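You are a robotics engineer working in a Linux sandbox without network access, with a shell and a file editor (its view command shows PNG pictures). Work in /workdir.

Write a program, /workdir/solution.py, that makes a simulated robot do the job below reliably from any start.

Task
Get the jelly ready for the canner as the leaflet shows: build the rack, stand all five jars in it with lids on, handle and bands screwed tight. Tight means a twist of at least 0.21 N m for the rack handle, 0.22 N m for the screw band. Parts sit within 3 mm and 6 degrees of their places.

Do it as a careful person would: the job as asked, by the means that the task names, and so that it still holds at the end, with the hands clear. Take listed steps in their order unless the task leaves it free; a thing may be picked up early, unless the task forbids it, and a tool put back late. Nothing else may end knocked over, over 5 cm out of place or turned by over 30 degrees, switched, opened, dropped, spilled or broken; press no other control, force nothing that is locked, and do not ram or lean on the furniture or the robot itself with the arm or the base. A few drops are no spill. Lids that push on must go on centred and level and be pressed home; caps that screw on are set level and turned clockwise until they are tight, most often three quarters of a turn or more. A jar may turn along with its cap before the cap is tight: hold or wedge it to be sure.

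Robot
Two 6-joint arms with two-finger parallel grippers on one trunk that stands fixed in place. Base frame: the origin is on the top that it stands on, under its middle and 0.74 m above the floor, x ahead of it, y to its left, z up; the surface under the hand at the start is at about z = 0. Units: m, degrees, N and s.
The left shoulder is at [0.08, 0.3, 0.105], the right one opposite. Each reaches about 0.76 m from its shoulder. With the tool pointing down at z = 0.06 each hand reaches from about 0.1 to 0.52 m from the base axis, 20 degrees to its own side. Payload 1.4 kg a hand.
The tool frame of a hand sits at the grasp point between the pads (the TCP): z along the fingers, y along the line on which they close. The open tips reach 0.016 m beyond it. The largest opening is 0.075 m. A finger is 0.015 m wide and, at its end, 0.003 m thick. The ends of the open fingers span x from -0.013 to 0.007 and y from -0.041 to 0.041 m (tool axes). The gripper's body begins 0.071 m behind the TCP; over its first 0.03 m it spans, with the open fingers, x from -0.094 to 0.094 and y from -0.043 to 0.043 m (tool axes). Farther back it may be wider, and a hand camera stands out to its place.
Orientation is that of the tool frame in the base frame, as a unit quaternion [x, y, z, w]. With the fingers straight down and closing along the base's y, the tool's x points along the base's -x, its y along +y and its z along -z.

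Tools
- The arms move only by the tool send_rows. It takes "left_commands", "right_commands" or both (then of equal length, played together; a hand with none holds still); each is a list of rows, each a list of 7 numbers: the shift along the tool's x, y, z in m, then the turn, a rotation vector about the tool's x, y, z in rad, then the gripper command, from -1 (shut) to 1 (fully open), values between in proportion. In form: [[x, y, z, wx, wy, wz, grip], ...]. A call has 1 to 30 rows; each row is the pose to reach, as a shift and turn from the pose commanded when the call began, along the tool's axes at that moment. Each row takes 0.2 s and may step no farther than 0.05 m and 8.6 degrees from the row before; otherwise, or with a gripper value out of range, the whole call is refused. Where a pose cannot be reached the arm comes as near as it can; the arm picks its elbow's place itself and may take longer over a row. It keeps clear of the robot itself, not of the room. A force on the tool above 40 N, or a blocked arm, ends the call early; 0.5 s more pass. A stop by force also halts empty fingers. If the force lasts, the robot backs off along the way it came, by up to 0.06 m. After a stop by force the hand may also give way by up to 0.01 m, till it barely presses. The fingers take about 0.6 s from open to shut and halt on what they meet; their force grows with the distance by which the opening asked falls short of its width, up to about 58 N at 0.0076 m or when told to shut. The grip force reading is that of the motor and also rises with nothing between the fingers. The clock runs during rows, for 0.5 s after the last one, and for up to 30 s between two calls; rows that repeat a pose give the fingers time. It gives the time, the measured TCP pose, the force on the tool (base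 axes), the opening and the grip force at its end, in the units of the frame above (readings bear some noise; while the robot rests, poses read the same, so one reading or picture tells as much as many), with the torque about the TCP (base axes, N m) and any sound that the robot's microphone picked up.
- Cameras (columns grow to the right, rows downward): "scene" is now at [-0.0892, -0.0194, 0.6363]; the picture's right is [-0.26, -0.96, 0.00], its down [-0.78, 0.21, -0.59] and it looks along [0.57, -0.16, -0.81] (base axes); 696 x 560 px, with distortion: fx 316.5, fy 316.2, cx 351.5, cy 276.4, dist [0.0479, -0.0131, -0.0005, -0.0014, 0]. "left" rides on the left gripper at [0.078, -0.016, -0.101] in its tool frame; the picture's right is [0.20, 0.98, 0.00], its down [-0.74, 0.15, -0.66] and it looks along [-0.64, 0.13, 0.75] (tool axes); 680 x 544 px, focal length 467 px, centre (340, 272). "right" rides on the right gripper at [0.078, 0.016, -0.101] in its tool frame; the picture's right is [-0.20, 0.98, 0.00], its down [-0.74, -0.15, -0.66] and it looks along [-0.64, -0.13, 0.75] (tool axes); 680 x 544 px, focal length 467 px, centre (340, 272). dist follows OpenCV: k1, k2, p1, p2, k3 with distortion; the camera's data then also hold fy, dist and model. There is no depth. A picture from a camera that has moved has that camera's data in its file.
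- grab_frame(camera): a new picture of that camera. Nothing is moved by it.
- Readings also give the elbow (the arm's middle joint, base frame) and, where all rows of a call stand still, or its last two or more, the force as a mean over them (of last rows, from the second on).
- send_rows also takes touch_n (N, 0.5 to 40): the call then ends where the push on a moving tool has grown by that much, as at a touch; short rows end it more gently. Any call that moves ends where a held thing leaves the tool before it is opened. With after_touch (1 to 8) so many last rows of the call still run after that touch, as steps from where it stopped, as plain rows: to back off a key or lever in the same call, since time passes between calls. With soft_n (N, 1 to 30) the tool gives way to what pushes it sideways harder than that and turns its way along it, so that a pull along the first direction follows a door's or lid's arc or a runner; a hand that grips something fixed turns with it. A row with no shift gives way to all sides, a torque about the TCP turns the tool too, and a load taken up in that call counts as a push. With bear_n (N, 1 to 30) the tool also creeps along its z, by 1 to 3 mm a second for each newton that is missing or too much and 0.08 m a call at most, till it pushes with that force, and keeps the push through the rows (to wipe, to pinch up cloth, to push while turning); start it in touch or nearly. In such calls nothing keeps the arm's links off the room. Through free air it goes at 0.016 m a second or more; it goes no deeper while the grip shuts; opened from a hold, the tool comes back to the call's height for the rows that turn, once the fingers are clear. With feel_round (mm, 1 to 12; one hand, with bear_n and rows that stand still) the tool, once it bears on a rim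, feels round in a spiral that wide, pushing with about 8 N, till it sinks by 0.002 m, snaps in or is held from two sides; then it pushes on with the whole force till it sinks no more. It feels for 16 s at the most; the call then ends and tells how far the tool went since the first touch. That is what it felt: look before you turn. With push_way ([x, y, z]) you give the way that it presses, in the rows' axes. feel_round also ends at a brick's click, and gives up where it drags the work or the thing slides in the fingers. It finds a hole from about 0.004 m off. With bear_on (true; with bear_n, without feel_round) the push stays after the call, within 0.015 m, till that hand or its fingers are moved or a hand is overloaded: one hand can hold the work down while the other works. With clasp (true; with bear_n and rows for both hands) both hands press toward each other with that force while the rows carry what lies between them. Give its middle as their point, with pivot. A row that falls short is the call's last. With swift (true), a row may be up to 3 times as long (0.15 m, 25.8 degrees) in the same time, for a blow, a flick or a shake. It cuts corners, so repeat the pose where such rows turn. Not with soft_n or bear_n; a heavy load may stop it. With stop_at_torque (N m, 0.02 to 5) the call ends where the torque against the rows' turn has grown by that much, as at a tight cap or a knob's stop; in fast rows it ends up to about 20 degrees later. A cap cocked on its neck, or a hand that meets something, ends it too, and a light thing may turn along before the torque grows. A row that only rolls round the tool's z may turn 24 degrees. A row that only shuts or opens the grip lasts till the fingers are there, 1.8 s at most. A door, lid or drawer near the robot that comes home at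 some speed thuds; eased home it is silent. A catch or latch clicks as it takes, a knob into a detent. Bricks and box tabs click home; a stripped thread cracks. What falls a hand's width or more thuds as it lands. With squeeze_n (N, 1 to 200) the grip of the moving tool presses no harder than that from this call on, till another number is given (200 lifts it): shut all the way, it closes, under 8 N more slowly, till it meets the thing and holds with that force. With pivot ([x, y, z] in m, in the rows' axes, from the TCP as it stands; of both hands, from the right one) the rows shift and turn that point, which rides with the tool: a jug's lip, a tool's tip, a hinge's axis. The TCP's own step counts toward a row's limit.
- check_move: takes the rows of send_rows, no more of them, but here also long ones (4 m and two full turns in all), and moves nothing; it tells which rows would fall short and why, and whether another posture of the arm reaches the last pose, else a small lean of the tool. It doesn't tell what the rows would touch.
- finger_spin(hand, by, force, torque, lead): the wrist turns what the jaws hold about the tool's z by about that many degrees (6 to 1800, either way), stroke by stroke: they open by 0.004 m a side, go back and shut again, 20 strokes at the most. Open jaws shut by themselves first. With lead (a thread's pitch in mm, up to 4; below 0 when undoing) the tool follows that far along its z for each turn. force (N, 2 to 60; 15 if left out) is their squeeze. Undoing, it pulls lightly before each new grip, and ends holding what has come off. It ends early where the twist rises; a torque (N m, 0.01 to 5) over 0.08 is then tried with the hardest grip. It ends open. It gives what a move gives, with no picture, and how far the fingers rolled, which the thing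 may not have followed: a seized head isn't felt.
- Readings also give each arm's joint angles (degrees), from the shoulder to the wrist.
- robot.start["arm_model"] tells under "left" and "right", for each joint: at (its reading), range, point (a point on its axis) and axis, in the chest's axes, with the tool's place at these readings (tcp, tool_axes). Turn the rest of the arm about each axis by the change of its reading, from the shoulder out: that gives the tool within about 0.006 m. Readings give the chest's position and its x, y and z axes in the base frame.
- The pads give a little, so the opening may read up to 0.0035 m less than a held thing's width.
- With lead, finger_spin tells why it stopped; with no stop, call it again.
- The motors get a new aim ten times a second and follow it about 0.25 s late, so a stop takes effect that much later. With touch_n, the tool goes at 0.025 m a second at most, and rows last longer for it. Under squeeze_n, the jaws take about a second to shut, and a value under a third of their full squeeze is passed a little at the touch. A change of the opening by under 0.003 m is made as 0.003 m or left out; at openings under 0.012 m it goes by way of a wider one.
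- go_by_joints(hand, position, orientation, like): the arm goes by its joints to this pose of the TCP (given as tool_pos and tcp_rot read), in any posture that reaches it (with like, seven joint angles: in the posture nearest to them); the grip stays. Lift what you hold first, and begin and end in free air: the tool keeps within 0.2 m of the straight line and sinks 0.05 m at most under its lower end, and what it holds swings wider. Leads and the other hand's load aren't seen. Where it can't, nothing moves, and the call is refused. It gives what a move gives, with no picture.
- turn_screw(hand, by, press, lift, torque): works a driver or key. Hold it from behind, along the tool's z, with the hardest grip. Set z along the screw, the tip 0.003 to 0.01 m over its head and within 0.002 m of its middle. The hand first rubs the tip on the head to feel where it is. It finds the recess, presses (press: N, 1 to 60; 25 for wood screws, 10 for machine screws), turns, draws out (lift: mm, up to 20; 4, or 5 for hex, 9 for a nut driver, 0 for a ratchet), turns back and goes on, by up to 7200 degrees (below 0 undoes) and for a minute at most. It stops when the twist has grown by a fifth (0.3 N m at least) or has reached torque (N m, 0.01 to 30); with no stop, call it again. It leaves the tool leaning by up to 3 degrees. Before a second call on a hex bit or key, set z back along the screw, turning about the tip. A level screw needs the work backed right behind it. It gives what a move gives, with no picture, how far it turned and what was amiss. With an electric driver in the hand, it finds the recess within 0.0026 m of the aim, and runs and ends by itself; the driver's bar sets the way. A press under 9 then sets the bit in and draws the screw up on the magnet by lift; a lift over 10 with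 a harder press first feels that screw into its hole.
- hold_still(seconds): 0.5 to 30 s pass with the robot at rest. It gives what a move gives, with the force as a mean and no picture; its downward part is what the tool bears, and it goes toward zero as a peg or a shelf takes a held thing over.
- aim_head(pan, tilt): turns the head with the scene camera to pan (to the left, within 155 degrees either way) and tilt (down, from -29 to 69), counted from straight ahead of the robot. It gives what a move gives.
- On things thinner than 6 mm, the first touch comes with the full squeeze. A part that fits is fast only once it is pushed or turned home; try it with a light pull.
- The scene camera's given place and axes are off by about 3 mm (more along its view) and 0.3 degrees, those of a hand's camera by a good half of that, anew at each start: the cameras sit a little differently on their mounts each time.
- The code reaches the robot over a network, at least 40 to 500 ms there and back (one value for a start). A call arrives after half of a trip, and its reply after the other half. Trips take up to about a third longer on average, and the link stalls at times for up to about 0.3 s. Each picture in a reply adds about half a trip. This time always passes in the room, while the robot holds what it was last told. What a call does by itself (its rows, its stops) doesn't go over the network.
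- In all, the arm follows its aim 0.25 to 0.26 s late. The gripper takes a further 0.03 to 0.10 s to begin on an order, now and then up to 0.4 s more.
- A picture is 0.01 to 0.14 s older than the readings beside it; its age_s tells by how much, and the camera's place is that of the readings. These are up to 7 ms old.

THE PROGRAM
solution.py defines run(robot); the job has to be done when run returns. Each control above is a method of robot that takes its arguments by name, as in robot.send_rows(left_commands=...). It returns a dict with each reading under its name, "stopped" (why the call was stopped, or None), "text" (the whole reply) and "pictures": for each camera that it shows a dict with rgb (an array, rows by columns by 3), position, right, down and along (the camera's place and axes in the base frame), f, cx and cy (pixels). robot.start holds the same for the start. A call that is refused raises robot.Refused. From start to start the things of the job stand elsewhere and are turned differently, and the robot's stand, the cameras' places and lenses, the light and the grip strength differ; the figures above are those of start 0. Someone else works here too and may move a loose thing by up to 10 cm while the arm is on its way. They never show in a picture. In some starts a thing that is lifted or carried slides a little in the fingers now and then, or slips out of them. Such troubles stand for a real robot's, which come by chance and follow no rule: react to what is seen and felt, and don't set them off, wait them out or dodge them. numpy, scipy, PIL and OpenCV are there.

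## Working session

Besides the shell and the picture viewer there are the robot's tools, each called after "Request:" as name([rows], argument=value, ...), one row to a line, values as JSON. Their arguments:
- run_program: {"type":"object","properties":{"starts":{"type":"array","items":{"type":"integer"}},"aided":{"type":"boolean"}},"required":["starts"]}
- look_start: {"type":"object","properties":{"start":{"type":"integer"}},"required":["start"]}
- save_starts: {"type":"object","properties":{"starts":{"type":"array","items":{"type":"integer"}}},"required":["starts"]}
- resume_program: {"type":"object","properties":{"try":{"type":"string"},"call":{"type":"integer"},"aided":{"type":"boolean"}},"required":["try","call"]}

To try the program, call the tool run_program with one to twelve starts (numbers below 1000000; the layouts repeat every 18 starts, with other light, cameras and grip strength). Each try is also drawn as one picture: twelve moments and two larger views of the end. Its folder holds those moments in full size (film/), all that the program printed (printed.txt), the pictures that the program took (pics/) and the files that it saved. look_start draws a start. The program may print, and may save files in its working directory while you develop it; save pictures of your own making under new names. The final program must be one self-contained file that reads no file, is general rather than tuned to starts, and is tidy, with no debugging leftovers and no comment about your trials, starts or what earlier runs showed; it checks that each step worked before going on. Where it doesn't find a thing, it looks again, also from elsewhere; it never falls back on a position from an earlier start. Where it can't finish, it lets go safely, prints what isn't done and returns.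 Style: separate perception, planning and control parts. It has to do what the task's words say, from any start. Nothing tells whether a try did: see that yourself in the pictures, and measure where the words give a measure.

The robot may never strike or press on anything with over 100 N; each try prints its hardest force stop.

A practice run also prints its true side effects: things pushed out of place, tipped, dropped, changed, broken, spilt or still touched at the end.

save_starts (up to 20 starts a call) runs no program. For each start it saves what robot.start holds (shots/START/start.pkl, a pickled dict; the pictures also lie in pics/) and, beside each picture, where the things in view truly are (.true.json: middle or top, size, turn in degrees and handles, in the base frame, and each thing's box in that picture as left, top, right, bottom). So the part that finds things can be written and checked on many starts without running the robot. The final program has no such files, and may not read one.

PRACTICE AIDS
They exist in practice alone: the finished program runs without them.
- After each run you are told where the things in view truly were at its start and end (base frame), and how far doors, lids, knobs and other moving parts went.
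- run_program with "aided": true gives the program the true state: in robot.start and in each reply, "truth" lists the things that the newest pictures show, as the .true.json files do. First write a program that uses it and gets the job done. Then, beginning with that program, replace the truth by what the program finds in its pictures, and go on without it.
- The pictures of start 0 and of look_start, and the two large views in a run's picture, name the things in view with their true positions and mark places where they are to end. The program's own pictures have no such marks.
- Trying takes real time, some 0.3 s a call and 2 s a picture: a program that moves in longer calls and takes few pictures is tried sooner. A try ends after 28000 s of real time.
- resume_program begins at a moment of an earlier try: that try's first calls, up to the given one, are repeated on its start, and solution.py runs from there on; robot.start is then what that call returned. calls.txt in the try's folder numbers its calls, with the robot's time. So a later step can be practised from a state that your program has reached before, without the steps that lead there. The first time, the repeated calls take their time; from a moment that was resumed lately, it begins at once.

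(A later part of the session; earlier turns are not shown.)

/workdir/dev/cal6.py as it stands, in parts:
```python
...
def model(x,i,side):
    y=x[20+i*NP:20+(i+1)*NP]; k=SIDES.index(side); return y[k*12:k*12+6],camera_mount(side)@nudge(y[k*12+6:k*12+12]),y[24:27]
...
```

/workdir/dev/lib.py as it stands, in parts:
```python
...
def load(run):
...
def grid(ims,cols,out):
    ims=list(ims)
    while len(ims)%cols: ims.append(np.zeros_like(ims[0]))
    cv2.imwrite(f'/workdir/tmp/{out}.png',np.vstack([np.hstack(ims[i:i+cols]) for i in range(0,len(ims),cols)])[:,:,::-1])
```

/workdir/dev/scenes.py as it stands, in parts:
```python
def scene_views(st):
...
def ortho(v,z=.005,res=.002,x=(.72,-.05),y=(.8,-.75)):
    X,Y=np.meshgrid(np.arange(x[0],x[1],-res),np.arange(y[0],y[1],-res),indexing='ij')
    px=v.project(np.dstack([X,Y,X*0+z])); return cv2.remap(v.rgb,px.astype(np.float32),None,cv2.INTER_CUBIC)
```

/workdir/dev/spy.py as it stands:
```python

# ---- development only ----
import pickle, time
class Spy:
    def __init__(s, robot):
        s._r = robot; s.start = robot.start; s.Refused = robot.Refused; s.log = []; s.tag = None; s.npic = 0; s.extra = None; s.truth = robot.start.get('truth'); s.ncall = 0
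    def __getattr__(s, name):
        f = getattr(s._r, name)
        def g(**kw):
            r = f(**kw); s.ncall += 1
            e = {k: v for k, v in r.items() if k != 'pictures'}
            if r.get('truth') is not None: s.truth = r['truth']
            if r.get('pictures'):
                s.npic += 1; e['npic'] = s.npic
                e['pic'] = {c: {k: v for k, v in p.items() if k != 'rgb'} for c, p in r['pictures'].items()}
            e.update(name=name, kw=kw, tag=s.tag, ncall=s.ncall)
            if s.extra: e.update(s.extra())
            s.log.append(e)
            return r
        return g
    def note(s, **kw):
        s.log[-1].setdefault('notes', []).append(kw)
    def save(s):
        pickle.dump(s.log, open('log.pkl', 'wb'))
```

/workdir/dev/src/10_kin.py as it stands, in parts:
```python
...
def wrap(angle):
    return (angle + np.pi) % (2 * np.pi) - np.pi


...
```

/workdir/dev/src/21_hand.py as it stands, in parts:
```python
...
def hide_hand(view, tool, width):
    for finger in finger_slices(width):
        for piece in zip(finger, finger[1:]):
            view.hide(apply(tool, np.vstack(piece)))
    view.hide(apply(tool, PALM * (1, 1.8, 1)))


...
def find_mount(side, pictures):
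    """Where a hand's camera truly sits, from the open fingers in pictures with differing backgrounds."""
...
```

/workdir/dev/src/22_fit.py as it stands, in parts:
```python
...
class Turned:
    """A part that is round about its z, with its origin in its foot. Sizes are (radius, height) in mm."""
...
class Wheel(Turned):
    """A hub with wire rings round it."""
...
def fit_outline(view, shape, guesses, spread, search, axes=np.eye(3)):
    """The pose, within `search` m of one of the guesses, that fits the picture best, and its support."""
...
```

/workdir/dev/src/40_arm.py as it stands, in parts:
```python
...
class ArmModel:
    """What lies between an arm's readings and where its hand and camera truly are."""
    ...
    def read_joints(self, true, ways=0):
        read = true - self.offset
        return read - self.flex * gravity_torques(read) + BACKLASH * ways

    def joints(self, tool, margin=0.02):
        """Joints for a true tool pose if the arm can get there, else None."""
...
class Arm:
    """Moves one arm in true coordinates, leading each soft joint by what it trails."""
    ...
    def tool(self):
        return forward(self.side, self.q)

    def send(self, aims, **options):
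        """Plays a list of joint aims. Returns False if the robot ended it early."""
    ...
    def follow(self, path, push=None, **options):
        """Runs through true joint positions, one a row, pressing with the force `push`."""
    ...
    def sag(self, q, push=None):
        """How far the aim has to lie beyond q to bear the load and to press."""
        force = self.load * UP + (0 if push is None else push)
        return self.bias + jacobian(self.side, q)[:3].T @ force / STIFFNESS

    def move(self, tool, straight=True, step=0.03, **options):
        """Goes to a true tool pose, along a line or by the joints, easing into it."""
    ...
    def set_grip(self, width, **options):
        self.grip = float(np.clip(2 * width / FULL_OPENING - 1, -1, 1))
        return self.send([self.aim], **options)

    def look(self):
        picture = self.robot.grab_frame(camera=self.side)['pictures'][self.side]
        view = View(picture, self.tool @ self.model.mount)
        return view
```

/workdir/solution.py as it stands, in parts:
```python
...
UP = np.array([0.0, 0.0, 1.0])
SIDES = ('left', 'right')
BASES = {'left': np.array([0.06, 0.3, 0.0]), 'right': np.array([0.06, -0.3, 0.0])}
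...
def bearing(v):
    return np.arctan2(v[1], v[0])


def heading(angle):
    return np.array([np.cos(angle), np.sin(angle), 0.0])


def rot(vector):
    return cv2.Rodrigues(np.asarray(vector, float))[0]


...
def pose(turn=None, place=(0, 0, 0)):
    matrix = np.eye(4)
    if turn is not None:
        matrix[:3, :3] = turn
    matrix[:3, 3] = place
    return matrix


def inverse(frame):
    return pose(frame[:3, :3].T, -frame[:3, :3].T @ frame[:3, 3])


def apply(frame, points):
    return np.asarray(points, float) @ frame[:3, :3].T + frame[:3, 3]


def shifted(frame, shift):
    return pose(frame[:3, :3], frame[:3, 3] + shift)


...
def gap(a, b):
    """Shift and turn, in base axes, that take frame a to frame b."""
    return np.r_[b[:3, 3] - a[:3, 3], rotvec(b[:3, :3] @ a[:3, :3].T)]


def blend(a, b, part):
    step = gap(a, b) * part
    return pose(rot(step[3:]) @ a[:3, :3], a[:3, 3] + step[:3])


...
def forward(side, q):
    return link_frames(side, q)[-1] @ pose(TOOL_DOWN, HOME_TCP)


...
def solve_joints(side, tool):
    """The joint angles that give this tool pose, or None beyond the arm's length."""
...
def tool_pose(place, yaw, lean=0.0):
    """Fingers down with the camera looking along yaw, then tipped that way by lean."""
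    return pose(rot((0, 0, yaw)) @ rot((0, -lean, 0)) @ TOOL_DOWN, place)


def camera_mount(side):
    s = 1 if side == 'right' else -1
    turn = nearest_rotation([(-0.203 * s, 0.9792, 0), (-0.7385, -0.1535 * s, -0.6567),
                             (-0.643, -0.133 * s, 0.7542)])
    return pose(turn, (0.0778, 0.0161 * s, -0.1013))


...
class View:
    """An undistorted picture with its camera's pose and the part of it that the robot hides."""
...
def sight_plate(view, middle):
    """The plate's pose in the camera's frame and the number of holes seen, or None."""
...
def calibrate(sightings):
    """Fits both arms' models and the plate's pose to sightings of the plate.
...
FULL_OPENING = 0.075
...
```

```bash
cd /workdir/dev; cat lib.py scenes.py geo.py mont.py crop.py; ls /workdir /workdir/runs | head -80; cat ../shots/15/pics/*scene*.true.json | head -c 3000
```

```text
import sys, glob, os, pickle, cv2, numpy as np
np.set_printoptions(precision=3,suppress=True,linewidth=190)
exec(''.join(open(f).read() for f in sorted(glob.glob('/workdir/dev/src/*.py'))))
def load(run):
    run=sorted(glob.glob(f'/workdir/runs/{run}*'))[0]
    log=pickle.load(open(run+'/log.pkl','rb'))
    fs=sorted([f for f in glob.glob(f'{run}/pics/*.png') if not os.path.basename(f).startswith('000_')],key=lambda f:int(os.path.basename(f).split('_')[0]))
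    pics=[e for e in log if 'pic' in e]
    if len(fs)!=len(pics): print('pics',len(fs),len(pics))
    for e,f in zip(pics,fs):
        e['cam']=list(e['pic'])[0]; e['p']=e['pic'][e['cam']]; e['file']=f
    return log,[None]+pics
def picture(e): return dict(e['p'],rgb=cv2.imread(e['file'])[:,:,::-1].copy())
def view_of(e):
    v=View(picture(e),e['state'][e['cam']]['cam'] if e['cam']!='scene' and 'state' in e else None)
    return v
def grid(ims,cols,out):
    ims=list(ims)
    while len(ims)%cols: ims.append(np.zeros_like(ims[0]))
    cv2.imwrite(f'/workdir/tmp/{out}.png',np.vstack([np.hstack(ims[i:i+cols]) for i in range(0,len(ims),cols)])[:,:,::-1])
def scene_views(st):
    run=('007' if st<9 else '008')+f'_start{st}'
    run=f'/workdir/runs/{run}'
    log=pickle.load(open(run+'/log.pkl','rb')); P=[e for e in log if 'pic' in e]
    fs=sorted([f for f in glob.glob(f'{run}/pics/*.png') if not os.path.basename(f).startswith('000_')],key=lambda f:int(os.path.basename(f).split('_')[0]))
    out={}
    for e,f in zip(P,fs):
        v=View(dict(e['pic']['scene'],rgb=cv2.imread(f)[:,:,::-1].copy())); v.e=e; out[e['tag']]=v
    return out
def ortho(v,z=.005,res=.002,x=(.72,-.05),y=(.8,-.75)):
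    X,Y=np.meshgrid(np.arange(x[0],x[1],-res),np.arange(y[0],y[1],-res),indexing='ij')
    px=v.project(np.dstack([X,Y,X*0+z])); return cv2.remap(v.rgb,px.astype(np.float32),None,cv2.INTER_CUBIC)
exec(open('/workdir/dev/lib.py').read())
D=pickle.load(open('/workdir/tmp/cal5.pkl','rb')); S,fing,mid=D['012']
models,plate,err=calibrate(S,fing); print(err*1e3,plate[:2,3])
log,pics=load('012')
def V(n):
    e=pics[n]; s=e['cam']; v=View(picture(e)); read=solve_joints(s,v.told@inverse(camera_mount(s)))
    v.frame=forward(s,models[s].true_joints(read,np.tanh((e['state'][s]['aim']-read)/.002)))@models[s].mount
    hide_hand(v,v.frame@inverse(models[s].mount),e['state'][s]['width'])
    return v
def draw(v,shape,F,size=400,half=None,gam=.8):
    P,px,N=trace(v,shape,F); c=(px.max(0)+px.min(0))/2; h=half or (px.max(0)-px.min(0)).max()*.6; s=size/2/h
    A=np.array([[-s,0,s*(c[0]+h)],[0,-s,s*(c[1]+h)]]); im=cv2.warpAffine((255*(v.rgb/255.)**gam).astype(np.uint8),A,(size,size),flags=cv2.INTER_CUBIC)
    for p in px: cv2.circle(im,tuple((A@np.r_[p,1]).round().astype(int)),1,(0,255,255),-1)
    return im
def measure(make,x0,ns,guess,names,sig=1.0,search=.006,out='c1',yaw=False):
    x=np.array(x0,float); vs=[V(n) for n in ns]; sp=np.r_[.004,.004,.001,.003,.003,.05 if yaw else 1e-4]
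    Fs=[fit_outline(v,make(x),[guess],sp,search)[0] for v in vs]
    for it in range(8):
        A=[];B=[];n=len(x)
        for k,(v,F) in enumerate(zip(vs,Fs)):
            eye=apply(inverse(F),v.eye); sh=make(x); P,T=map(np.vstack,zip(*sh.edges(eye))); px=v.project(apply(F,P)); way=v.project(apply(F,P+1e-4*T))-px; N=way[:,::-1]*(1,-1)/np.linalg.norm(way,axis=1,keepdims=True)
            ok=v.shows(px)&~sh.blocks(P,eye); d,s=nearest_edges(v,px,N,4 if it<3 else 2); w=np.sqrt(s*ok/(1+(d/1.2)**2))
            J=np.zeros((len(P),n+3*len(vs)))
            for j in range(n):
                for h in (.01,-.01):
                    y=x.copy(); y[j]+=h; Q=np.vstack([p for p,t in make(y).edges(eye)])
                    if len(Q)==len(P): J[:,j]=np.sum((v.project(apply(F,Q))-px)*N,1)/h; break
            for j in range(3): J[:,n+3*k+j]=np.sum((v.project(apply(F,P)+np.eye(3)[j]*1e-5)-px)*N,1)*100
            A.append(J*w[:,None]); B.append(d*w)
        Pr=np.zeros((n+3*len(vs),)*2); b=np.zeros(len(Pr)); Pr[:n,:n]=np.diag(1/(np.ones(n)*sig)); b[:n]=(np.array(x0)-x)/sig
        m=np.mean([F[:3,3] for F in Fs],0); m[2]=guess[2,3]
        for k,F in enumerate(Fs): Pr[n+3*k:n+3*k+3,n+3*k:n+3*k+3]=np.eye(3)/.7; b[n+3*k:n+3*k+3]=(m-F[:3,3])*1e3/.7
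        st=np.linalg.lstsq(np.vstack(A+[Pr]),np.concatenate(B+[b]),rcond=None)[0]; x+=st[:n]; Fs=[shifted(F,st[n+3*k:n+3*k+3]/1e3) for k,F in enumerate(Fs)]
    print(dict(zip(names.split(),x.round(2).tolist()))); print((np.array([F[:3,3] for F in Fs])*1e3).round(1).tolist(),[round(support(v,make(x),F)[0],2) for v,F in zip(vs,Fs)])
    return [draw(v,make(x),F) for v,F in zip(vs,Fs)]
if __name__=='__main__':
    ims=[]
    def jar(x):
        rj,zj,rb,zs,z0,ro,ri,H,zn,R,zg=x
        return Turned([(0,z0),(rb,z0),(rb,zs),(rj,zn),(rj,zj),(0,zj)],[(rj,zj),(rb,z0),(ro,H),(ri,H),(rb,zs),(R,zg)],[[(rb,z0),(rb,zs)],[(R,1),(R,zs)],[(rb,zs),(rj,zn)]])
    ims+=measure(jar,[17.5,54,23.5,41,4,21,18,61,48,26,2],[26,27,28,29],pose(place=(.456,.3035,.007)),'rj zj rb zs z0 ro ri H zn R zg',[1,2,1,2,1,1,1,1,2,.1,2],search=.003)
    def div(x):
        rc,rr,rw,zw,R,ri,H=x
        return Wheel(([(ri,0),(R,0),(R,H),(ri,H)],[(R-.7,H),(ri,H)],[[(R,3),(R,H-1)]]),[heading(k*.4*np.pi)*rc/1e3+zw/1e3*UP for k in range(5)],rr/1e3,rw/1e3)
    ims+=measure(div,[66,29.5,1.8,1.8,12,4.5,14],[46,47,48,50],pose(place=(.402,-.226,.008)),'rc rr rw zw R ri H',[2,2,1,1,1,1,.2],yaw=True)
    def han(x):
        rs,zs,z1,r,zk,c,R,rt,H=x
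        return Turned([(0,0),(rs,0),(rs,zs),(r,z1),(r,zk),(rt,zk),(R,zk+c),(R,H-c),(rt,H),(0,H)],[(rs,0),(R,zk+c),(R,H-c),(rt,H)],[[(rs,0),(rs,zs)],[(r,z1),(r,zk)],[(R,zk+c),(R,H-c)]])
    ims+=measure(han,[8,10,14,5,86,4,15.5,12,112],[51,52,53,54],pose(place=(.487,-.339,.008)),'rs zs z1 r zk c R rt H',[1,2,2,1,3,2,1,1,.3])
    grid(ims,4,'c1')
    v=V(47); im=v.rgb.copy(); im[v.hidden>0,2]=200; v=V(38); im2=v.rgb.copy(); im2[v.hidden>0,2]=200; grid([im,im2],2,'c2')
import sys, cv2, glob, numpy as np, os
# usage: mont.py run out cols scale n1 n2 ...   (n = ordinal of the program's pictures, from 1)
run,out,cols,scale=sys.argv[1],sys.argv[2],int(sys.argv[3]),float(sys.argv[4])
run=sorted(glob.glob(f'/workdir/runs/{run}*'))[0]
fs=sorted([f for f in glob.glob(f'{run}/pics/*.png') if not os.path.basename(f).startswith('000_')],key=lambda f:os.path.getmtime(f)*0+int(os.path.basename(f).split('_')[0]))
ims=[];ns=[]
for a in sys.argv[5:]:
    if '-' in a: x,y=a.split('-'); ns+=list(range(int(x),int(y)+1))
    else: ns.append(int(a))
for n in ns:
    if n>len(fs): continue
    im=cv2.imread(fs[n-1]); c=np.zeros((560,696,3),np.uint8); c[:im.shape[0],:im.shape[1]]=im
    c=cv2.resize(c,None,fx=scale,fy=scale,interpolation=cv2.INTER_AREA)
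    cv2.putText(c,str(n),(5,22),0,.7,(0,255,255),2); ims.append(c)
while len(ims)%cols: ims.append(np.zeros_like(ims[0]))
cv2.imwrite(f'/workdir/tmp/{out}.png',np.vstack([np.hstack(ims[i:i+cols]) for i in range(0,len(ims),cols)]))
import sys; sys.path.insert(0,'/workdir/dev')
import cv2, glob, os, numpy as np
# usage: crop.py out cols size  run:n:u:v:half ...
out,cols,size=sys.argv[1],int(sys.argv[2]),int(sys.argv[3]); ims=[]
for a in sys.argv[4:]:
    run,n,u,v,h=a.split(':'); n,u,v,h=int(n),int(u),int(v),int(h)
    run=sorted(glob.glob(f'/workdir/runs/{run}*'))[0]
    fs=sorted([f for f in glob.glob(f'{run}/pics/*.png') if not os.path.basename(f).startswith('000_')],key=lambda f:int(os.path.basename(f).split('_')[0]))
    im=cv2.copyMakeBorder(cv2.imread(fs[n-1]),400,400,400,400,cv2.BORDER_CONSTANT)[v-h+400:v+h+400,u-h+400:u+h+400]
    im=cv2.resize(im,(size,size),interpolation=cv2.INTER_CUBIC)[::-1,::-1].copy(); cv2.putText(im,str(n),(5,20),0,.6,(0,255,255),2); ims.append(im)
while len(ims)%cols: ims.append(np.zeros_like(ims[0]))
cv2.imwrite(f'/workdir/tmp/{out}.png',np.vstack([np.hstack(ims[i:i+cols]) for i in range(0,len(ims),cols)]))
/workdir:
dev
pics
runs
shots
solution.py
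start0
tmp

/workdir/runs:
002_start15
003_start0
004_start0
005_start0
005_start12
005_start30
006_start15
007_start0
007_start1
007_start2
007_start3
007_start4
007_start5
007_start6
007_start7
007_start8
008_start10
008_start11
008_start12
008_start13
008_start14
008_start15
008_start16
008_start17
008_start9
009_start1
009_start5
009_start8
010_start5
011_start5
012_start15
{"time_s": 0.0, "things": [{"name": "canning rack plate", "centre": [0.322, 0.055, 0.026], "size": [0.208, 0.208, 0.053], "yaw": -107.0, "tilt": 0, "foot_top_z": [0.0, 0.053], "box": [311, 222, 387, 287]}, {"name": "rack spacer", "centre": [0.496, 0.069, 0.013], "size": [0.02, 0.02, 0.026], "yaw": -45.0, "tilt": 0, "foot_top_z": [0.0, 0.026], "box": [346, 197, 353, 208]}, {"name": "jar divider", "centre": [0.406, -0.225, 0.015], "size": [0.188, 0.183, 0.014], "yaw": -90.0, "tilt": 0, "foot_top_z": [0.008, 0.022], "box": [417, 208, 485, 262]}, {"name": "small jelly jar", "centre": [0.493, 0.461, 0.039], "size": [0.052, 0.052, 0.062], "yaw": -79.0, "tilt": 0, "foot_top_z": [0.008, 0.07], "box": [204, 173, 230, 200]}, {"name": "flat jar lid", "centre": [0.399, 0.279, 0.019], "size": [0.044, 0.044, 0.004], "yaw": -90.0, "tilt": 0, "foot_top_z": [0.017, 0.021], "box": [265, 215, 281, 227]}, {"name": "small jelly jar", "centre": [0.492, 0.356, 0.039], "size": [0.052, 0.052, 0.062], "yaw": -69.0, "tilt": 0, "foot_top_z": [0.008, 0.07], "box": [241, 176, 264, 204]}, {"name": "flat jar lid", "centre": [0.324, 0.454, 0.019], "size": [0.044, 0.044, 0.004], "yaw": -90.0, "tilt": 0, "foot_top_z": [0.017, 0.021], "box": [193, 230, 210, 244]}, {"name": "small jelly jar", "centre": [0.474, 0.279, 0.039], "size": [0.052, 0.052, 0.062], "yaw": -90.0, "tilt": 0, "foot_top_z": [0.008, 0.07], "box": [267, 184, 288, 210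]}, {"name": "flat jar lid", "centre": [0.324, 0.366, 0.019], "size": [0.044, 0.044, 0.004], "yaw": -90.0, "tilt": 0, "foot_top_z": [0.017, 0.021], "box": [225, 233, 242, 246]}, {"name": "small jelly jar", "centre": [0.399, 0.455, 0.039], "size": [0.052, 0.052, 0.062], "yaw": -90.0, "tilt": 0, "foot_top_z": [0.008, 0.07], "box": [194, 197, 222, 226]}, {"name": "flat jar lid", "centre": [0.324, 0.278, 0.019], "size": [0.044, 0.044, 0.004], "yaw": -90.0, "tilt": 0, "foot_top_z": [0.017, 0.021], "box": [258, 235, 275, 249]}, {"name": "small jelly jar", "centre": [0.399, 0.367, 0.039], "size": [0.052, 0.052, 0.062], "yaw": -90.0, "tilt": 0, "foot_top_z": [0.008, 0.07], "box": [227, 201, 253, 227]}, {"name": "flat jar lid", "centre": [0.249, 0.454, 0.019], "size": [0.044, 0.044, 0.004], "yaw": -90.0, "tilt": 0, "foot_top_z": [0.017, 0.021], "box": [182, 253, 200, 268]}, {"name": "rack handle", "centre": [0.486, -0.337, 0.064], "size": [0.032, 0.032, 0.112], "yaw": -90.0, "tilt": 0, "foot_top_z": [0.008, 0.12], "box": [485, 186, 512, 217]}, {"name": "screw band", "centre": [0.202, 0.374, 0.013], "size": [0.05, 0.05, 0.014], "yaw": -79.0, "tilt": 14, "foot_top_z": [-0.001, 0.026], "box": [206, 270, 229, 291]}, {"name": "screw band", "centre": [0.216, 0.236, 0.012], "size": [0.05, 0.05, 0.014], "yaw": -133.0, "tilt": 12, "foot_top_z": [0.0, 0.024], "box": [263, 270, 284, 290]}]}
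```

View /workdir/start0/pics/000_scene.png

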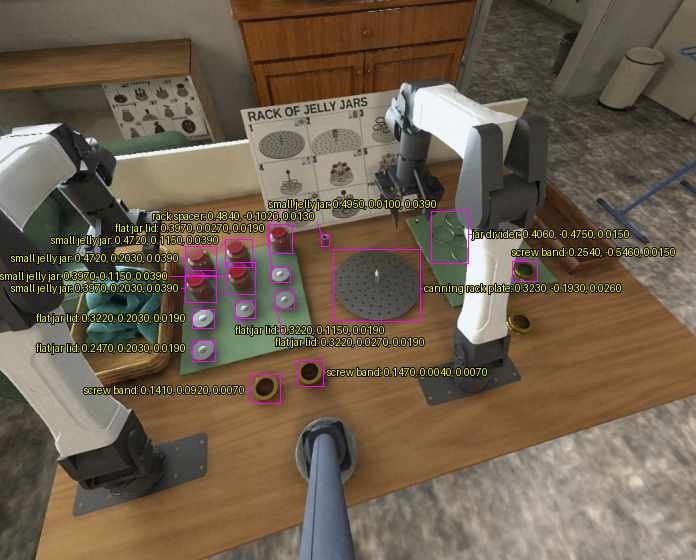

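```bash
cd /workdir/dev; python3 -c "
import pickle,numpy as np
L=pickle.load(open('../tmp/layouts.pkl','rb'))
for k in sorted(L):
    T=L[k]; 
    if isinstance(T,dict): T=list(T.values())
    print('==',k,len(T))
    by={}
    for t in T: by.setdefault(t['name'].split()[-1],[]).append(t)
    for n,ts in by.items():
        print('  ',n,' '.join('(%d,%d,%d%s)'%(t['centre'][0]*1e3,t['centre'][1]*1e3,t['centre'][2]*1e3,(' t%d y%d'%(t['tilt'],t['yaw']) if t['tilt']>2 else '')) for t in ts))
"
```

```text
== 0 19
   plate (323,-193,26)
   spacer (484,-102,13)
   divider (406,-475,15)
   jar (472,203,39) (472,115,39) (495,10,39) (397,203,39) (397,115,39)
   lid (397,27,19) (322,203,19) (322,115,19) (322,27,19) (247,203,19)
   band (141,92,7) (147,4,7) (254,-546,15) (135,-462,7) (220,-441,15)
   handle (421,-600,21 t86 y9)
== 1 17
   plate (372,178,26)
   spacer (378,31,9 t90 y-1)
   divider (406,-125,15)
   jar (505,567,39) (486,477,39) (472,377,39) (397,553,39) (397,465,39)
   lid (397,377,19) (322,553,19) (322,465,19) (322,377,19) (247,553,19)
   handle (433,-268,16 t91 y-108)
   band (250,431,15) (254,352,15) (129,-191,7)
== 2 16
   plate (345,-128,26)
   spacer (394,-289,21)
   divider (396,-416,15)
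   jar (472,253,39) (472,165,39) (472,77,39) (397,253,39) (397,165,39)
   lid (397,77,19) (322,253,19) (322,165,19) (322,77,19) (247,253,19)
   handle (476,-528,64)
   band (199,170,12 t13 y175) (150,85,7)
== 3 19
   plate (369,190,26)
   spacer (398,40,9 t90 y7)
   divider (406,-125,15)
   jar (504,559,39) (491,462,39) (472,377,39) (397,553,39) (397,465,39)
   lid (397,377,19) (322,553,19) (322,465,19) (322,377,19) (247,553,19)
   handle (486,-237,64)
   band (47,472,7) (173,366,7) (122,-80,7) (157,3,7) (167,-197,7)
== 4 17
   plate (356,-132,26)
   spacer (498,-215,13)
   divider (406,-425,15)
   jar (497,236,39) (494,114,39) (487,36,39) (399,235,39) (417,132,39)
   lid (404,59,19) (324,232,19) (326,144,19) (329,56,19) (249,230,19)
   band (94,27,7) (64,156,7) (254,-302,15)
   handle (408,-551,21 t86 y3)
== 5 17
   plate (358,164,26)
   spacer (502,64,13)
   divider (406,-125,15)
   jar (509,556,39) (486,449,39) (493,348,39) (397,553,39) (389,438,39)
   lid (397,377,19) (322,553,19) (322,465,19) (322,377,19) (247,553,19)
   handle (335,-258,16 t91 y-133)
   band (61,549,7) (238,333,15) (231,-142,15)
== 6 16
   plate (385,-144,26)
   spacer (365,-265,9 t90 y2)
   divider (406,-425,15)
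   jar (506,262,39) (523,179,36 t17 y20) (484,38,39) (388,252,39) (435,145,39)
   lid (397,77,19) (322,253,19) (322,165,19) (322,77,19) (247,253,19)
   handle (474,-557,21 t86 y179)
   band (256,87,15) (137,122,7)
== 7 17
   plate (303,-180,26)
   spacer (500,-215,13)
   divider (406,-475,15)
   jar (472,203,39) (524,118,36 t17 y-106) (484,-74,31) (397,203,39) (397,115,39)
   lid (397,27,19) (322,203,19) (322,115,19) (322,27,19) (247,203,19)
   band (149,153,7) (205,24,13 t17 y-78) (145,-412,7)
   handle (486,-587,64)
== 8 17
   plate (345,257,26)
   spacer (504,241,13)
   divider (393,16,15)
   jar (472,653,39) (472,565,39) (497,396,31) (397,653,39) (397,565,39)
   lid (397,477,19) (322,653,19) (322,565,19) (322,477,19) (247,653,19)
   handle (495,-140,64)
   band (130,478,7) (236,441,15) (229,86,15)
== 9 17
   plate (303,-149,26)
   spacer (456,-262,9 t90 y-5)
   divider (406,-425,15)
   jar (469,273,39) (526,159,36 t15 y-31) (474,-36,31) (397,253,39) (397,165,39)
   lid (397,77,19) (322,253,19) (322,165,19) (322,77,19) (247,253,19)
   handle (332,-557,18 t80 y-153)
   band (103,109,7) (203,34,11 t11 y-82) (247,-337,15)
== 10 17
   plate (382,-161,26)
   spacer (439,-304,13)
   divider (406,-475,15)
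   jar (472,203,39) (488,87,39) (488,-4,39) (397,203,39) (397,115,39)
   lid (397,27,19) (322,203,19) (322,115,19) (322,27,19) (247,203,19)
   handle (390,-629,13 t85 y-91)
   band (45,137,7) (123,35,7) (223,-359,15)
== 11 17
   plate (347,-164,26)
   spacer (471,-304,13)
   divider (406,-475,15)
   jar (472,203,39) (505,107,39) (502,17,39) (397,203,39) (397,115,39)
   lid (397,27,19) (322,203,19) (322,115,19) (322,27,19) (247,203,19)
   handle (420,-627,13 t86 y-103)
   band (122,28,7) (252,132,15) (244,-359,15)
== 12 17
   plate (300,20,26)
   spacer (452,12,13)
   divider (356,-275,15)
   jar (422,403,39) (422,315,39) (435,201,39) (347,403,39) (347,315,39)
   lid (347,227,19) (272,403,19) (272,315,19) (272,227,19) (197,403,19)
   handle (421,-410,18 t81 y-83)
   band (153,278,13 t15 y-61) (182,195,15) (102,-154,7)
== 13 17
   plate (350,-130,26)
   spacer (493,-50,13)
   divider (406,-425,15)
   jar (523,265,37 t18 y-10) (472,165,39) (466,33,39) (389,237,39) (397,165,39)
   lid (397,77,19) (322,253,19) (322,165,19) (322,77,19) (247,253,19)
   band (146,20,7) (164,219,7) (247,-337,15)
   handle (399,-548,21 t86 y17)
== 14 16
   plate (353,-119,26)
   spacer (398,-267,13)
   divider (406,-425,15)
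   jar (526,253,36 t15 y93) (489,167,39) (485,61,39) (383,242,39) (397,165,39)
   lid (397,77,19) (322,253,19) (322,165,19) (322,77,19) (247,253,19)
   handle (486,-537,64)
   band (87,143,7) (200,100,13 t14 y-127)
== 15 16
   plate (322,55,26)
   spacer (496,69,13)
   divider (406,-225,15)
   jar (493,461,39) (492,356,39) (474,279,39) (399,455,39) (399,367,39)
   lid (399,279,19) (324,454,19) (324,366,19) (324,278,19) (249,454,19)
   handle (486,-337,64)
   band (202,374,13 t14 y-79) (216,236,12 t12 y-133)
== 16 17
   plate (350,170,26)
   spacer (301,26,13)
   divider (406,-125,15)
   jar (472,553,39) (472,465,39) (499,87,31) (397,553,39) (397,465,39)
   lid (397,377,19) (322,553,19) (322,465,19) (322,377,19) (247,553,19)
   handle (357,-264,16 t91 y-64)
   band (132,484,7) (237,418,15) (153,-17,7)
== 17 17
   plate (350,-130,26)
   spacer (496,-211,13)
   divider (391,-404,15)
   jar (472,253,39) (472,165,39) (472,77,39) (397,253,39) (397,165,39)
   lid (397,77,19) (322,253,19) (322,165,19) (322,77,19) (247,253,19)
   handle (637,-484,13 t85 y-65)
   band (191,169,11 t11 y-36) (222,26,12 t12 y133) (189,-445,11 t10 y81)
```

```bash
cd /workdir/dev; cat > /tmp/o.py <<'E'
exec(open('/workdir/dev/lib.py').read()); exec(open('/workdir/dev/scenes.py').read())
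ims=[]
for st in (0,1,2,3,12,17):
    V=scene_views(st); im=ortho(V['park'],res=.0025); cv2.putText(im,str(st),(5,20),0,.7,(255,255,0),2); ims.append(im)
grid(ims,2,'c1')
E
python3 /tmp/o.py
```

```text
(no output)
```

View /workdir/tmp/c1.png

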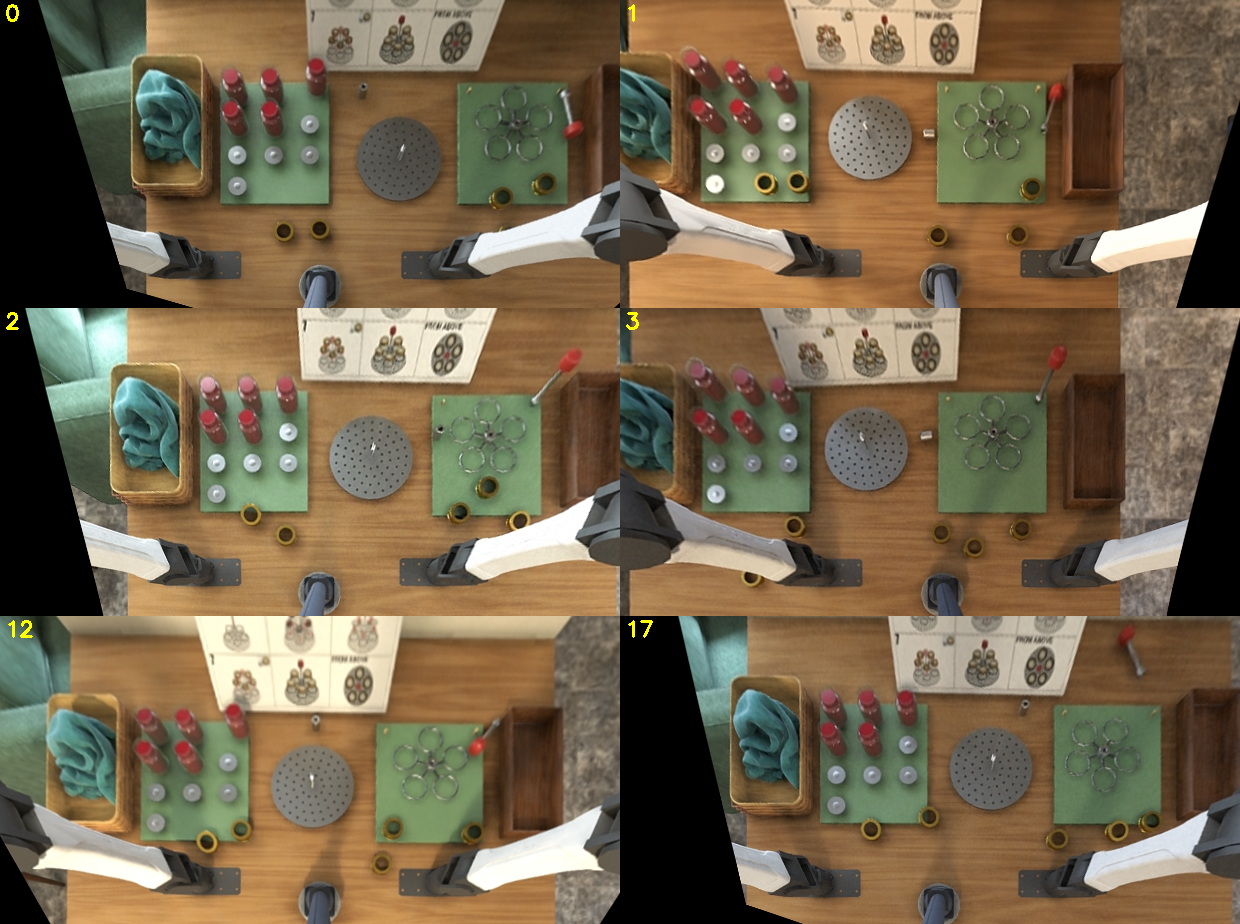

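```bash
cd /workdir/dev; cat > src/23_parts.py <<'E'

RING_PITCH = 0.0658
SPACER = Turned([(4.35, 0), (10, 0), (10, 26), (4.35, 26)],
                [(9.3, 26), (5.05, 26), (10, 0.75), (5.05, 0)], [[(10, 1), (10, 25)]])
DIVIDER = Wheel(([(4.6, 0), (13, 0), (13, 14), (4.6, 14)], [(12.3, 14), (4.6, 14)], [[(13, 3), (13, 13)]]),
                [RING_PITCH * heading(0.4 * np.pi * k) + 0.0019 * UP for k in range(5)], 0.02945, 0.0016)
HANDLE = Turned([(0, 0), (8.15, 0), (8.15, 10), (4.95, 14), (4.95, 86.3), (11, 86.3), (15.8, 90.4), (15.8, 107.6),
                 (11, 111.7), (0, 111.7)],
                [(8.15, 0), (15.8, 90.4), (15.8, 107.6), (11, 111.7)],
                [[(8.15, 0), (8.15, 10)], [(4.95, 14), (4.95, 86.3)], [(15.8, 90.4), (15.8, 107.6)]])
JAR = Turned([(0, 3.4), (23.2, 3.4), (23.2, 40.6), (17.45, 47.7), (17.45, 53.6), (0, 53.6)],
             [(17.45, 53.6), (23.2, 3.4), (20.8, 61), (17.6, 61), (23.2, 40.6), (26, 2.2)],
             [[(23.2, 3.4), (23.2, 40.6)], [(26, 1), (26, 40.6)], [(23.2, 40.6), (17.45, 47.7)]])
LID = Turned([(0, 0), (22, 0), (22, 1.3), (0, 1.3)], [(22, 1.3), (22, 0), (8, 1.3)])
BAND = Turned([(22.5, 0), (25, 0), (24.3, 14), (17.5, 14), (17.5, 13), (22.5, 13)],
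              [(24.3, 14), (17.5, 14), (25, 0)], [[(24.3, 2), (24.3, 13)]])

E
python3 - <<'E'
import re
p='/workdir/dev/src/40_arm.py'; s=open(p).read()
s=s.replace("""        view = View(picture, self.tool @ self.model.mount)
        return view
""","""        view = View(picture, self.tool @ self.model.mount)
        hide_hand(view, self.tool, self.width)
        return view
""")
open(p,'w').write(s)
E
cat > common.py <<'E'
import base64
np.set_printoptions(precision=1, suppress=True, linewidth=200)
def truth_of(R, name):
    return [t for t in R.truth if name in t['name']]
def foot(t): return np.array([t['centre'][0], t['centre'][1], t['foot_top_z'][0]])
def tr(R, name, near=None):
    ts = truth_of(R, name)
    if near is not None: ts = sorted(ts, key=lambda t: np.linalg.norm(np.array(t['centre'][:2]) - near[:2]))[:1]
    return ' '.join('[%s %s z%s y%d t%d]' % (name, [round(1e3*x) for x in t['centre'][:2]], [round(1e3*x) for x in t['foot_top_z']], t['yaw'], t['tilt']) for t in ts)
def mm(F): return (np.r_[F[:3, 3] * 1e3]).round(1), 'tilt', np.degrees(F[:2, 2]).round(1)
def raise_arms(arms):
    for s in SIDES:
        a = arms[s]; a.move(forward(s, np.radians([0, 10, -15, -15, 0, 0])), straight=False)
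def swing(a, deg):
    a.move(forward(a.side, np.radians([deg, 10, -15, -15, 0, 0])), straight=False, step=.045)
def calib_poses(side, mid):
    b = bearing(mid - BASES[side]); D = np.linalg.norm((mid - BASES[side])[:2])
    out = []
    for turn, back, z, lean in ((0, .14, .17, 10), (-55, .08, .16, 12), (-30, .04, .15, 25), (0, .18, .21, 25), (30, .04, .15, 25), (55, .08, .16, 12), (0, .08, .14, 5)):
        yaw = b + np.radians(turn) * min(1, .3 / D) ** 1.5
        for extra in np.arange(0, .3, .01):
            p = mid * (1, 1, 0) - heading(yaw) * (back + extra) + z * UP
            T = pose(rot(np.radians(lean + extra * 40) * heading(b - np.pi / 2))) @ tool_pose((0, 0, 0), yaw); T[:3, 3] = p
            if ArmModel(side, camera_mount(side)).joints(T, .05) is not None: out.append(T); break
    return out
def do_calibration(R, arms, mid, order=SIDES):
    S = []; mounts = {s: camera_mount(s) for s in SIDES}
    for s in order:
        a = arms[s]; other = arms[SIDES[s == 'left']]; P = []
        swing(other, 40 if other.side == 'left' else -40)
        for T in calib_poses(s, mid):
            R.tag = 'cal'; a.move(T, straight=False); v = a.look(); r = sight_plate(v, mid); P.append(R.last['pictures'][s])
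            if r: S.append(dict(side=s, read=solve_joints(s, v.told @ inverse(camera_mount(s))), ways=a.ways.copy(), plate=r[0], n=r[1]))
        swing(a, np.degrees(a.q[0])); mounts[s] = find_mount(s, P)
    t = time.time(); models, plate, err = calibrate(S, mounts)
    for s in SIDES: arms[s].model = models[s]
    R.note(S=S, plate=plate, values={s: models[s].values for s in SIDES})
    print('cal', [x['n'] for x in S], (err * 1e3).round(1), (plate[:2, 3]*1e3).round(1), round(time.time() - t, 1))
    return plate
def checkpoint(R, arms, name, **kw):
    st = {s: {k: (v if k != 'model' else dict(v.__dict__)) for k, v in a.__dict__.items() if k != 'robot'} for s, a in arms.items()}
    pickle.dump((st, kw, R.ncall), open(f'cp_{name}.pkl', 'wb')); print('CP', name, R.ncall)
def begin(robot):
    R = Spy(robot); arms = {s: Arm(R, s) for s in SIDES} if not STATE else {s: Arm.__new__(Arm) for s in SIDES}; kw = {}
    if STATE:
        st, kw, R.ncall = pickle.loads(base64.b64decode(STATE))
        for s, a in arms.items():
            a.__dict__.update(st[s]); a.robot = R; m = ArmModel.__new__(ArmModel); m.__dict__.update(st[s]['model']); a.model = m
    R.extra = lambda: dict(state={s: dict(tool=a.tool, cam=a.tool @ a.model.mount, aim=a.aim.copy(), read=a.read.copy(), width=a.width) for s, a in arms.items()})
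    return R, arms, kw
E
sed -i 's/r = f(\*\*kw); s.ncall += 1/r = f(**kw); s.ncall += 1; s.last = r/' spy.py
cat > build.sh <<'E'
#!/bin/bash
# build.sh experiment.py [checkpoint file]
cd /workdir/dev
{ cat src/*.py spy.py common.py; if [ -n "$2" ]; then echo "STATE = '$(base64 -w0 $2)'"; else echo "STATE = None"; fi; cat $1; } > ../solution.py
python3 -m py_compile ../solution.py
E
chmod +x build.sh
cat > t1.py <<'E'
def locate(a, shape, guess, search=.008, yaw=1e-4, tilt=.02):
    v = a.look()
    return fit_outline(v, shape, [guess], np.array([.005, .005, .003, tilt, tilt, yaw]), search)
def in_hand(a, shape, held, yaw=1e-4, v=None):
    v = v or a.look(); T = a.tool
    F, s = fit_outline(v, shape, [T @ held], np.array([.003, .001, .003, .03, .06, max(yaw, 1e-3)]), .005, T[:3, :3])
    return inverse(T) @ F, s
def grasp_pose(F, h, yaw, lean, depth=.008):
    T = tool_pose(F[:3, 3] + h * UP, yaw, lean); return shifted(T, -depth * T[:3, 2])
def settle(a, T):
    q = solve_joints(a.side, T); base = a.model.read_joints(q, 0) + a.sag(q)
    a.send([base + a.friction * 1.8 * (1 - k / 12) * (1 if k % 4 < 2 else -1) for k in range(13)]); a.ways[:] = 0
def pick(R, a, shape, F, h, width, yaw, lean=0, squeeze=20, hover=.04, fyaw=1e-4, depth=.008):
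    T = grasp_pose(F, h, yaw, lean, depth)
    a.grip = min(1, 2 * (width + .02) / FULL_OPENING - 1)
    top = shifted(T, (hover + .03) * UP)
    a.move(top if a.model.joints(top) is not None else shifted(T, hover * UP), straight=False)
    for k in range(2):
        a.move(shifted(T, hover * UP / (1 + k * .5))); F, s = locate(a, shape, F, yaw=fyaw); print(' seen', *mm(F), round(s, 2))
        T = grasp_pose(F, h, yaw, lean, depth)
    a.move(T, step=.01); print(' at', gap(T, a.tool)[:3] * 1e3)
    held = inverse(a.tool) @ F
    a.set_grip(0, squeeze_n=squeeze); print(' grip', a.width, R.last[a.side + '_grasp_force'], a.stopped, gap(T, a.tool)[:3] * 1e3)
    a.move(shifted(T, hover * UP), step=.015)
    h2, s = in_hand(a, shape, held, fyaw); print(' held', gap(held, h2)[:3] * 1e3, np.degrees(gap(held, h2)[3:]), round(s, 2), a.stopped)
    return h2
def over(held, place, yaw):
    """tool pose that stands the held part upright at place, camera looking along yaw"""
    look = -held[:3, :3].T[:, 0]
    return pose(rot((0, 0, yaw - bearing(look))), place) @ inverse(held)
def onto_stud(R, a, shape, held, plate, z, yaw, name, fyaw=1e-4, force=6):
    P = plate[:3, 3] * (1, 1, 0)
    a.move(over(held, P + .075 * UP, yaw)); a.move(over(held, P + .059 * UP, yaw), step=.01)
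    for k in range(2):
        v = a.look(); r = sight_plate(v, P); h2, s = in_hand(a, shape, held, fyaw, v)
        if r: seen = v.frame @ r[0]; P = seen[:3, 3] - .006 * UP; tip = apply(seen, (0, 0, .047))
        held = h2; F = a.tool @ held
        print(' over', r and r[1], 'plate', *mm(seen), 'part-tip', (F[:3, 3] - tip) * 1e3, np.degrees(F[:2, 2]), round(s, 2), tr(R, name), tr(R, 'plate'))
        P = tip - .053 * UP
        if k == 0: settle(a, over(held, P + .057 * UP, yaw))
    T = over(held, P + z * UP, yaw); start = over(held, P + .057 * UP, yaw)
    n = int((.057 - z) / .003) + 1
    for part in np.array_split(np.linspace(0, 1, n + 1)[1:], max(1, n // 4)):
        ok = a.follow([solve_joints(a.side, blend(start, T, t)) for t in part])
        print('  down', (a.tool @ held)[:3, 3] * 1e3 - P * 1e3, 'want %.1f' % (1e3 * (.057 + (z - .057) * part[-1])), a.force, a.stopped)
    q = solve_joints(a.side, T); a.follow([q, q], push=-force * UP)
    print('  press', (a.tool @ held)[:3, 3] * 1e3 - P * 1e3, a.force, a.stopped, R.last.get('text')[-200:])
    a.look(); print('  ', tr(R, name))
    return held, P
def release(R, a, width, name, up=.06):
    a.follow([a.q], push=np.zeros(3)); a.set_grip(width + .012); a.move(shifted(a.tool, up * UP), step=.015); a.look(); print(' released', tr(R, name), tr(R, 'plate'))
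def run(robot):
    R, arms, kw = begin(robot)
    try:
        raise_arms(arms); R.grab_frame(camera='scene')
        T0 = {n: truth_of(R, n)[0] for n in ('plate', 'spacer', 'divider', 'handle')}
        plate = do_calibration(R, arms, np.array(T0['plate']['centre']), ('right',)); a = arms['right']
        checkpoint(R, arms, 'cal', plate=plate, T0=T0)
        b = lambda p: bearing(p - BASES[a.side])
        R.tag = 'spacer'; F = pose(place=foot(T0['spacer']))
        held = pick(R, a, SPACER, F, .019, .02, b(F[:3, 3]), hover=.04)
        a.move(shifted(a.tool, .03 * UP))
        onto_stud(R, a, SPACER, held, plate, .006, b(plate[:3, 3]), 'spacer'); release(R, a, .02, 'spacer')
        checkpoint(R, arms, 'spacer', plate=plate, T0=T0)
        R.tag = 'divider'; F = pose(rot((0, 0, np.radians(T0['divider']['yaw'] + 90))), foot(T0['divider']))
        held = pick(R, a, DIVIDER, F, .009, .026, b(F[:3, 3]), hover=.04, fyaw=.05, depth=.0115, squeeze=40)
        a.move(shifted(a.tool, .03 * UP))
        onto_stud(R, a, DIVIDER, held, plate, .032, b(plate[:3, 3]), 'divider', .03); release(R, a, .026, 'divider')
        checkpoint(R, arms, 'divider', plate=plate, T0=T0)
    finally:
        R.save()
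E
./build.sh t1.py
```

```text
(no output)
```

Request:
run_program(starts=[2], aided=true)

```text
start 2: the program ran to its end; ended at 101 s after 67 calls; force stops 0; side effects: none; picture: runs/013_start2/film.png
truly, at the start (base frame, m): canning rack plate middle [0.345, -0.128, 0.026], turned -2.0 degrees; rack spacer middle [0.394, -0.289, 0.021], turned 89.0 degrees; jar divider middle [0.396, -0.416, 0.015], turned -90.0 degrees; small jelly jar middle [0.472, 0.253, 0.039], turned -90.0 degrees; flat jar lid middle [0.397, 0.077, 0.019], turned -90.0 degrees; small jelly jar middle [0.472, 0.165, 0.039], turned -90.0 degrees; flat jar lid middle [0.322, 0.253, 0.019], turned -90.0 degrees; small jelly jar middle [0.472, 0.077, 0.039], turned -90.0 degrees; flat jar lid middle [0.322, 0.165, 0.019], turned -90.0 degrees; small jelly jar middle [0.397, 0.253, 0.039], turned -90.0 degrees; flat jar lid middle [0.322, 0.077, 0.019], turned -90.0 degrees; small jelly jar middle [0.397, 0.165, 0.039], turned -90.0 degrees; flat jar lid middle [0.247, 0.253, 0.019], turned -90.0 degrees; rack handle middle [0.476, -0.528, 0.064], turned -90.0 degrees; screw band middle [0.199, 0.17, 0.012], turned 175.0 degrees; screw band middle [0.15, 0.085, 0.007], turned -103.0 degrees
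truly, at the end (base frame, m): canning rack plate middle [0.345, -0.128, 0.026], turned -2.0 degrees; rack spacer middle [0.345, -0.127, 0.019], turned 119.0 degrees; jar divider middle [0.348, -0.123, 0.039], turned -37.0 degrees; small jelly jar middle [0.472, 0.253, 0.039], turned -90.0 degrees; flat jar lid middle [0.397, 0.077, 0.019], turned -90.0 degrees; small jelly jar middle [0.472, 0.165, 0.039], turned -90.0 degrees; flat jar lid middle [0.322, 0.253, 0.019], turned -90.0 degrees; small jelly jar middle [0.472, 0.077, 0.039], turned -90.0 degrees; flat jar lid middle [0.322, 0.165, 0.019], turned -90.0 degrees; small jelly jar middle [0.397, 0.253, 0.039], turned -90.0 degrees; flat jar lid middle [0.322, 0.077, 0.019], turned -90.0 degrees; small jelly jar middle [0.397, 0.165, 0.039], turned -90.0 degrees; flat jar lid middle [0.247, 0.253, 0.019], turned -90.0 degrees; screw band middle [0.199, 0.17, 0.012], turned 175.0 degrees; screw band middle [0.15, 0.085, 0.007], turned -103.0 degrees; screw band middle [0.2, -0.343, 0.015], turned -7.0 degrees
cal [65, 67, 42, 68, 38, 62, 65] [0.7 0.4 0.2 0.8 0.4 0.4 0.4] [ 343.1 -126.8] 0.3
CP cal 19
 seen [ 391.1 -288.     8.4] tilt [ 0.1 -0.1] 0.83
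 seen [ 390.7 -287.6    8.8] tilt [0.2 0. ] 0.81
 at [-0.6  0.   1.9]
 grip 0.0191 16.0 None [-0.3  0.1 -0.5]
 held [-0.4  0.  -0.9] [-0.6  0.1 -0. ] 0.85 None
 over 41 plate [ 342.1 -126.1    5.8] tilt [ 0.  -0.1] part-tip [ 2.2 -0.4  8.5] [-0.4 -0.6] 0.77 [spacer [347, -128] z[61, 88] y118 t1] [plate [345, -128] z[0, 53] y-2 t0]
 over 41 plate [ 342.1 -126.4    6.1] tilt [ 0. -0.] part-tip [-1.1 -0.6  0.4] [0.3 0.2] 0.85 [spacer [344, -129] z[53, 79] y118 t1] [plate [345, -128] z[0, 53] y-2 t0]
  down [ 0.1 -1.1 42.4] want 42.8 [-2.9  0.3  0.5] None
  down [-0.7 -0.5 28.5] want 28.7 [-1.7 -2.3 -0.3] None
  down [ 0.  -1.3 18.4] want 17.3 [-0.4 -0.2  1.7] None
  down [0.  0.2 6.3] want 6.0 [ 0.4 -0.3  1.7] None
  press [-0.6 -0.8  5.8] [-2.1 -0.8  4. ] None oints allow a turn about the tool's z of: [120.0, -120.0]
chest position: [-0.0001, 0.0001, 0.1048]
chest axes: [[1.0, 0.0, 0.0001], [0.0, 1.0, 0.0], [-0.0001, 0.0, 1.0]]
head pan, tilt: [-18.0, 57.9]
   [spacer [345, -127] z[6, 32] y119 t0]
 released [spacer [345, -127] z[6, 32] y119 t0] [plate [345, -128] z[0, 53] y-2 t0]
CP spacer 44
 seen [ 387.5 -416.1    6.9] tilt [-0.6 -0.3] 0.65
 seen [ 387.6 -415.9    7.2] tilt [-0.7 -0.2] 0.64
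 at [0.4 0.5 0.4]
 grip 0.0238 36.1 None [0.1 0.5 0.3]
 held [-0.2  0.4  0.2] [ 0.2  0.6 -0.3] 0.4 None
 over 32 plate [ 342.2 -126.7    6.1] tilt [ 0.2 -0. ] part-tip [2.3 0.7 3.3] [0.5 0. ] 0.43 [divider [351, -123] z[56, 74] y-37 t1] [plate [345, -128] z[0, 53] y-2 t0]
 over 34 plate [ 341.7 -126.7    6.2] tilt [-0.  0.] part-tip [-0.4 -0.7 -0.7] [0.9 0.8] 0.41 [divider [348, -124] z[53, 71] y-37 t1] [plate [345, -128] z[0, 53] y-2 t0]
  down [ 0.9  0.7 39.8] want 43.1 [1.5 0.1 1.4] None
  down [ 1.1  0.4 30.8] want 32.0 [0.3 0.1 1.6] None
  press [-0.1  0.3 29. ] [ 0.6 -0.9  2.9] None right joints allow a turn about the tool's z of: [120.0, -120.0]
chest position: [-0.0001, 0.0001, 0.1048]
chest axes: [[1.0, 0.0, 0.0], [0.0, 1.0, 0.0], [0.0, 0.0, 1.0]]
head pan, tilt: [-18.0, 57.9]
   [divider [348, -123] z[29, 49] y-37 t1]
 released [divider [348, -123] z[32, 46] y-37 t0] [plate [345, -128] z[0, 53] y-2 t0]
CP divider 67
```

```bash
cd /workdir/dev; tail -5 ../runs/013_start2/calls.txt; python3 - <<'E'
s=open('t1.py').read()
open('tb.py','w').write(s[:s.index('def run(robot)')])
E
cat > t2_.py <<'E'
def about(T, centre, angle, dz=0):
    return pose(rot((0, 0, angle)), centre + dz * UP) @ shifted(T, -centre)
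def stroke(R, a, T, centre, angle, push, per=30, **opt):
    n = int(round(abs(np.degrees(angle)) / 7.5)); angs = np.linspace(0, angle, n + 1)[1:]
    for part in np.array_split(angs, max(1, int(round(abs(np.degrees(angle)) / per)))):
        ok = a.follow([solve_joints(a.side, about(T, centre, t)) for t in part], push=None if push is None else -push * UP, **opt)
        if push is not None: print('   turn %.0f' % np.degrees(part[-1]), 'got %.1f' % np.degrees(wrap(bearing(a.tool[:3, 1]) - bearing(T[:3, 1]))), gap(about(T, centre, part[-1]), a.tool)[:3] * 1e3, 'F', a.force, 'Tz %.2f' % a.torque[2], a.stopped, R.last.get('sound'))
        if not ok: return False
    return True
def run(robot):
    R, arms, kw = begin(robot); plate, T0 = kw['plate'], kw['T0']; a = arms['right']
    try:
        b = lambda p: bearing(p - BASES[a.side])
        R.tag = 'handle'; F = pose(place=foot(T0['handle']))
        a.move(forward('right', np.radians([20, 10, -15, -15, 0, 0])), straight=False); swing(a, -28)
        a.set_grip(.075)
        lean = np.radians(15)
        print([a.model.joints(shifted(grasp_pose(F, .099, b(F[:3,3]), np.radians(l), 0.003), .04*UP)) is not None for l in range(0,40,5)])
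        held = pick(R, a, HANDLE, F, .099, .055, b(F[:3, 3]), lean=np.radians(20), hover=.04, depth=.003, squeeze=30)
        a.move(shifted(a.tool, .03 * UP))
        held, P = onto_stud(R, a, HANDLE, held, plate, .046, b(plate[:3, 3]), 'handle', force=4)
        print(R.last['text'])
        checkpoint(R, arms, 'handle', plate=plate, T0=T0, held=held, P=P)
        T = a.tool
        stroke(R, a, T, P, np.radians(-60), 4)
        print(R.last['text'])
        a.look(); print(tr(R, 'handle'), tr(R, 'plate'), tr(R, 'divider'))
    finally:
        R.save()
E
cat tb.py t2_.py > t2.py; ./build.sh t2.py ../runs/013_start2/cp_divider.pkl
```

```text
63 95.6 s grab_frame
64 96.7 s send_rows
65 97.9 s send_rows
66 100.1 s send_rows
67 100.4 s grab_frame
```

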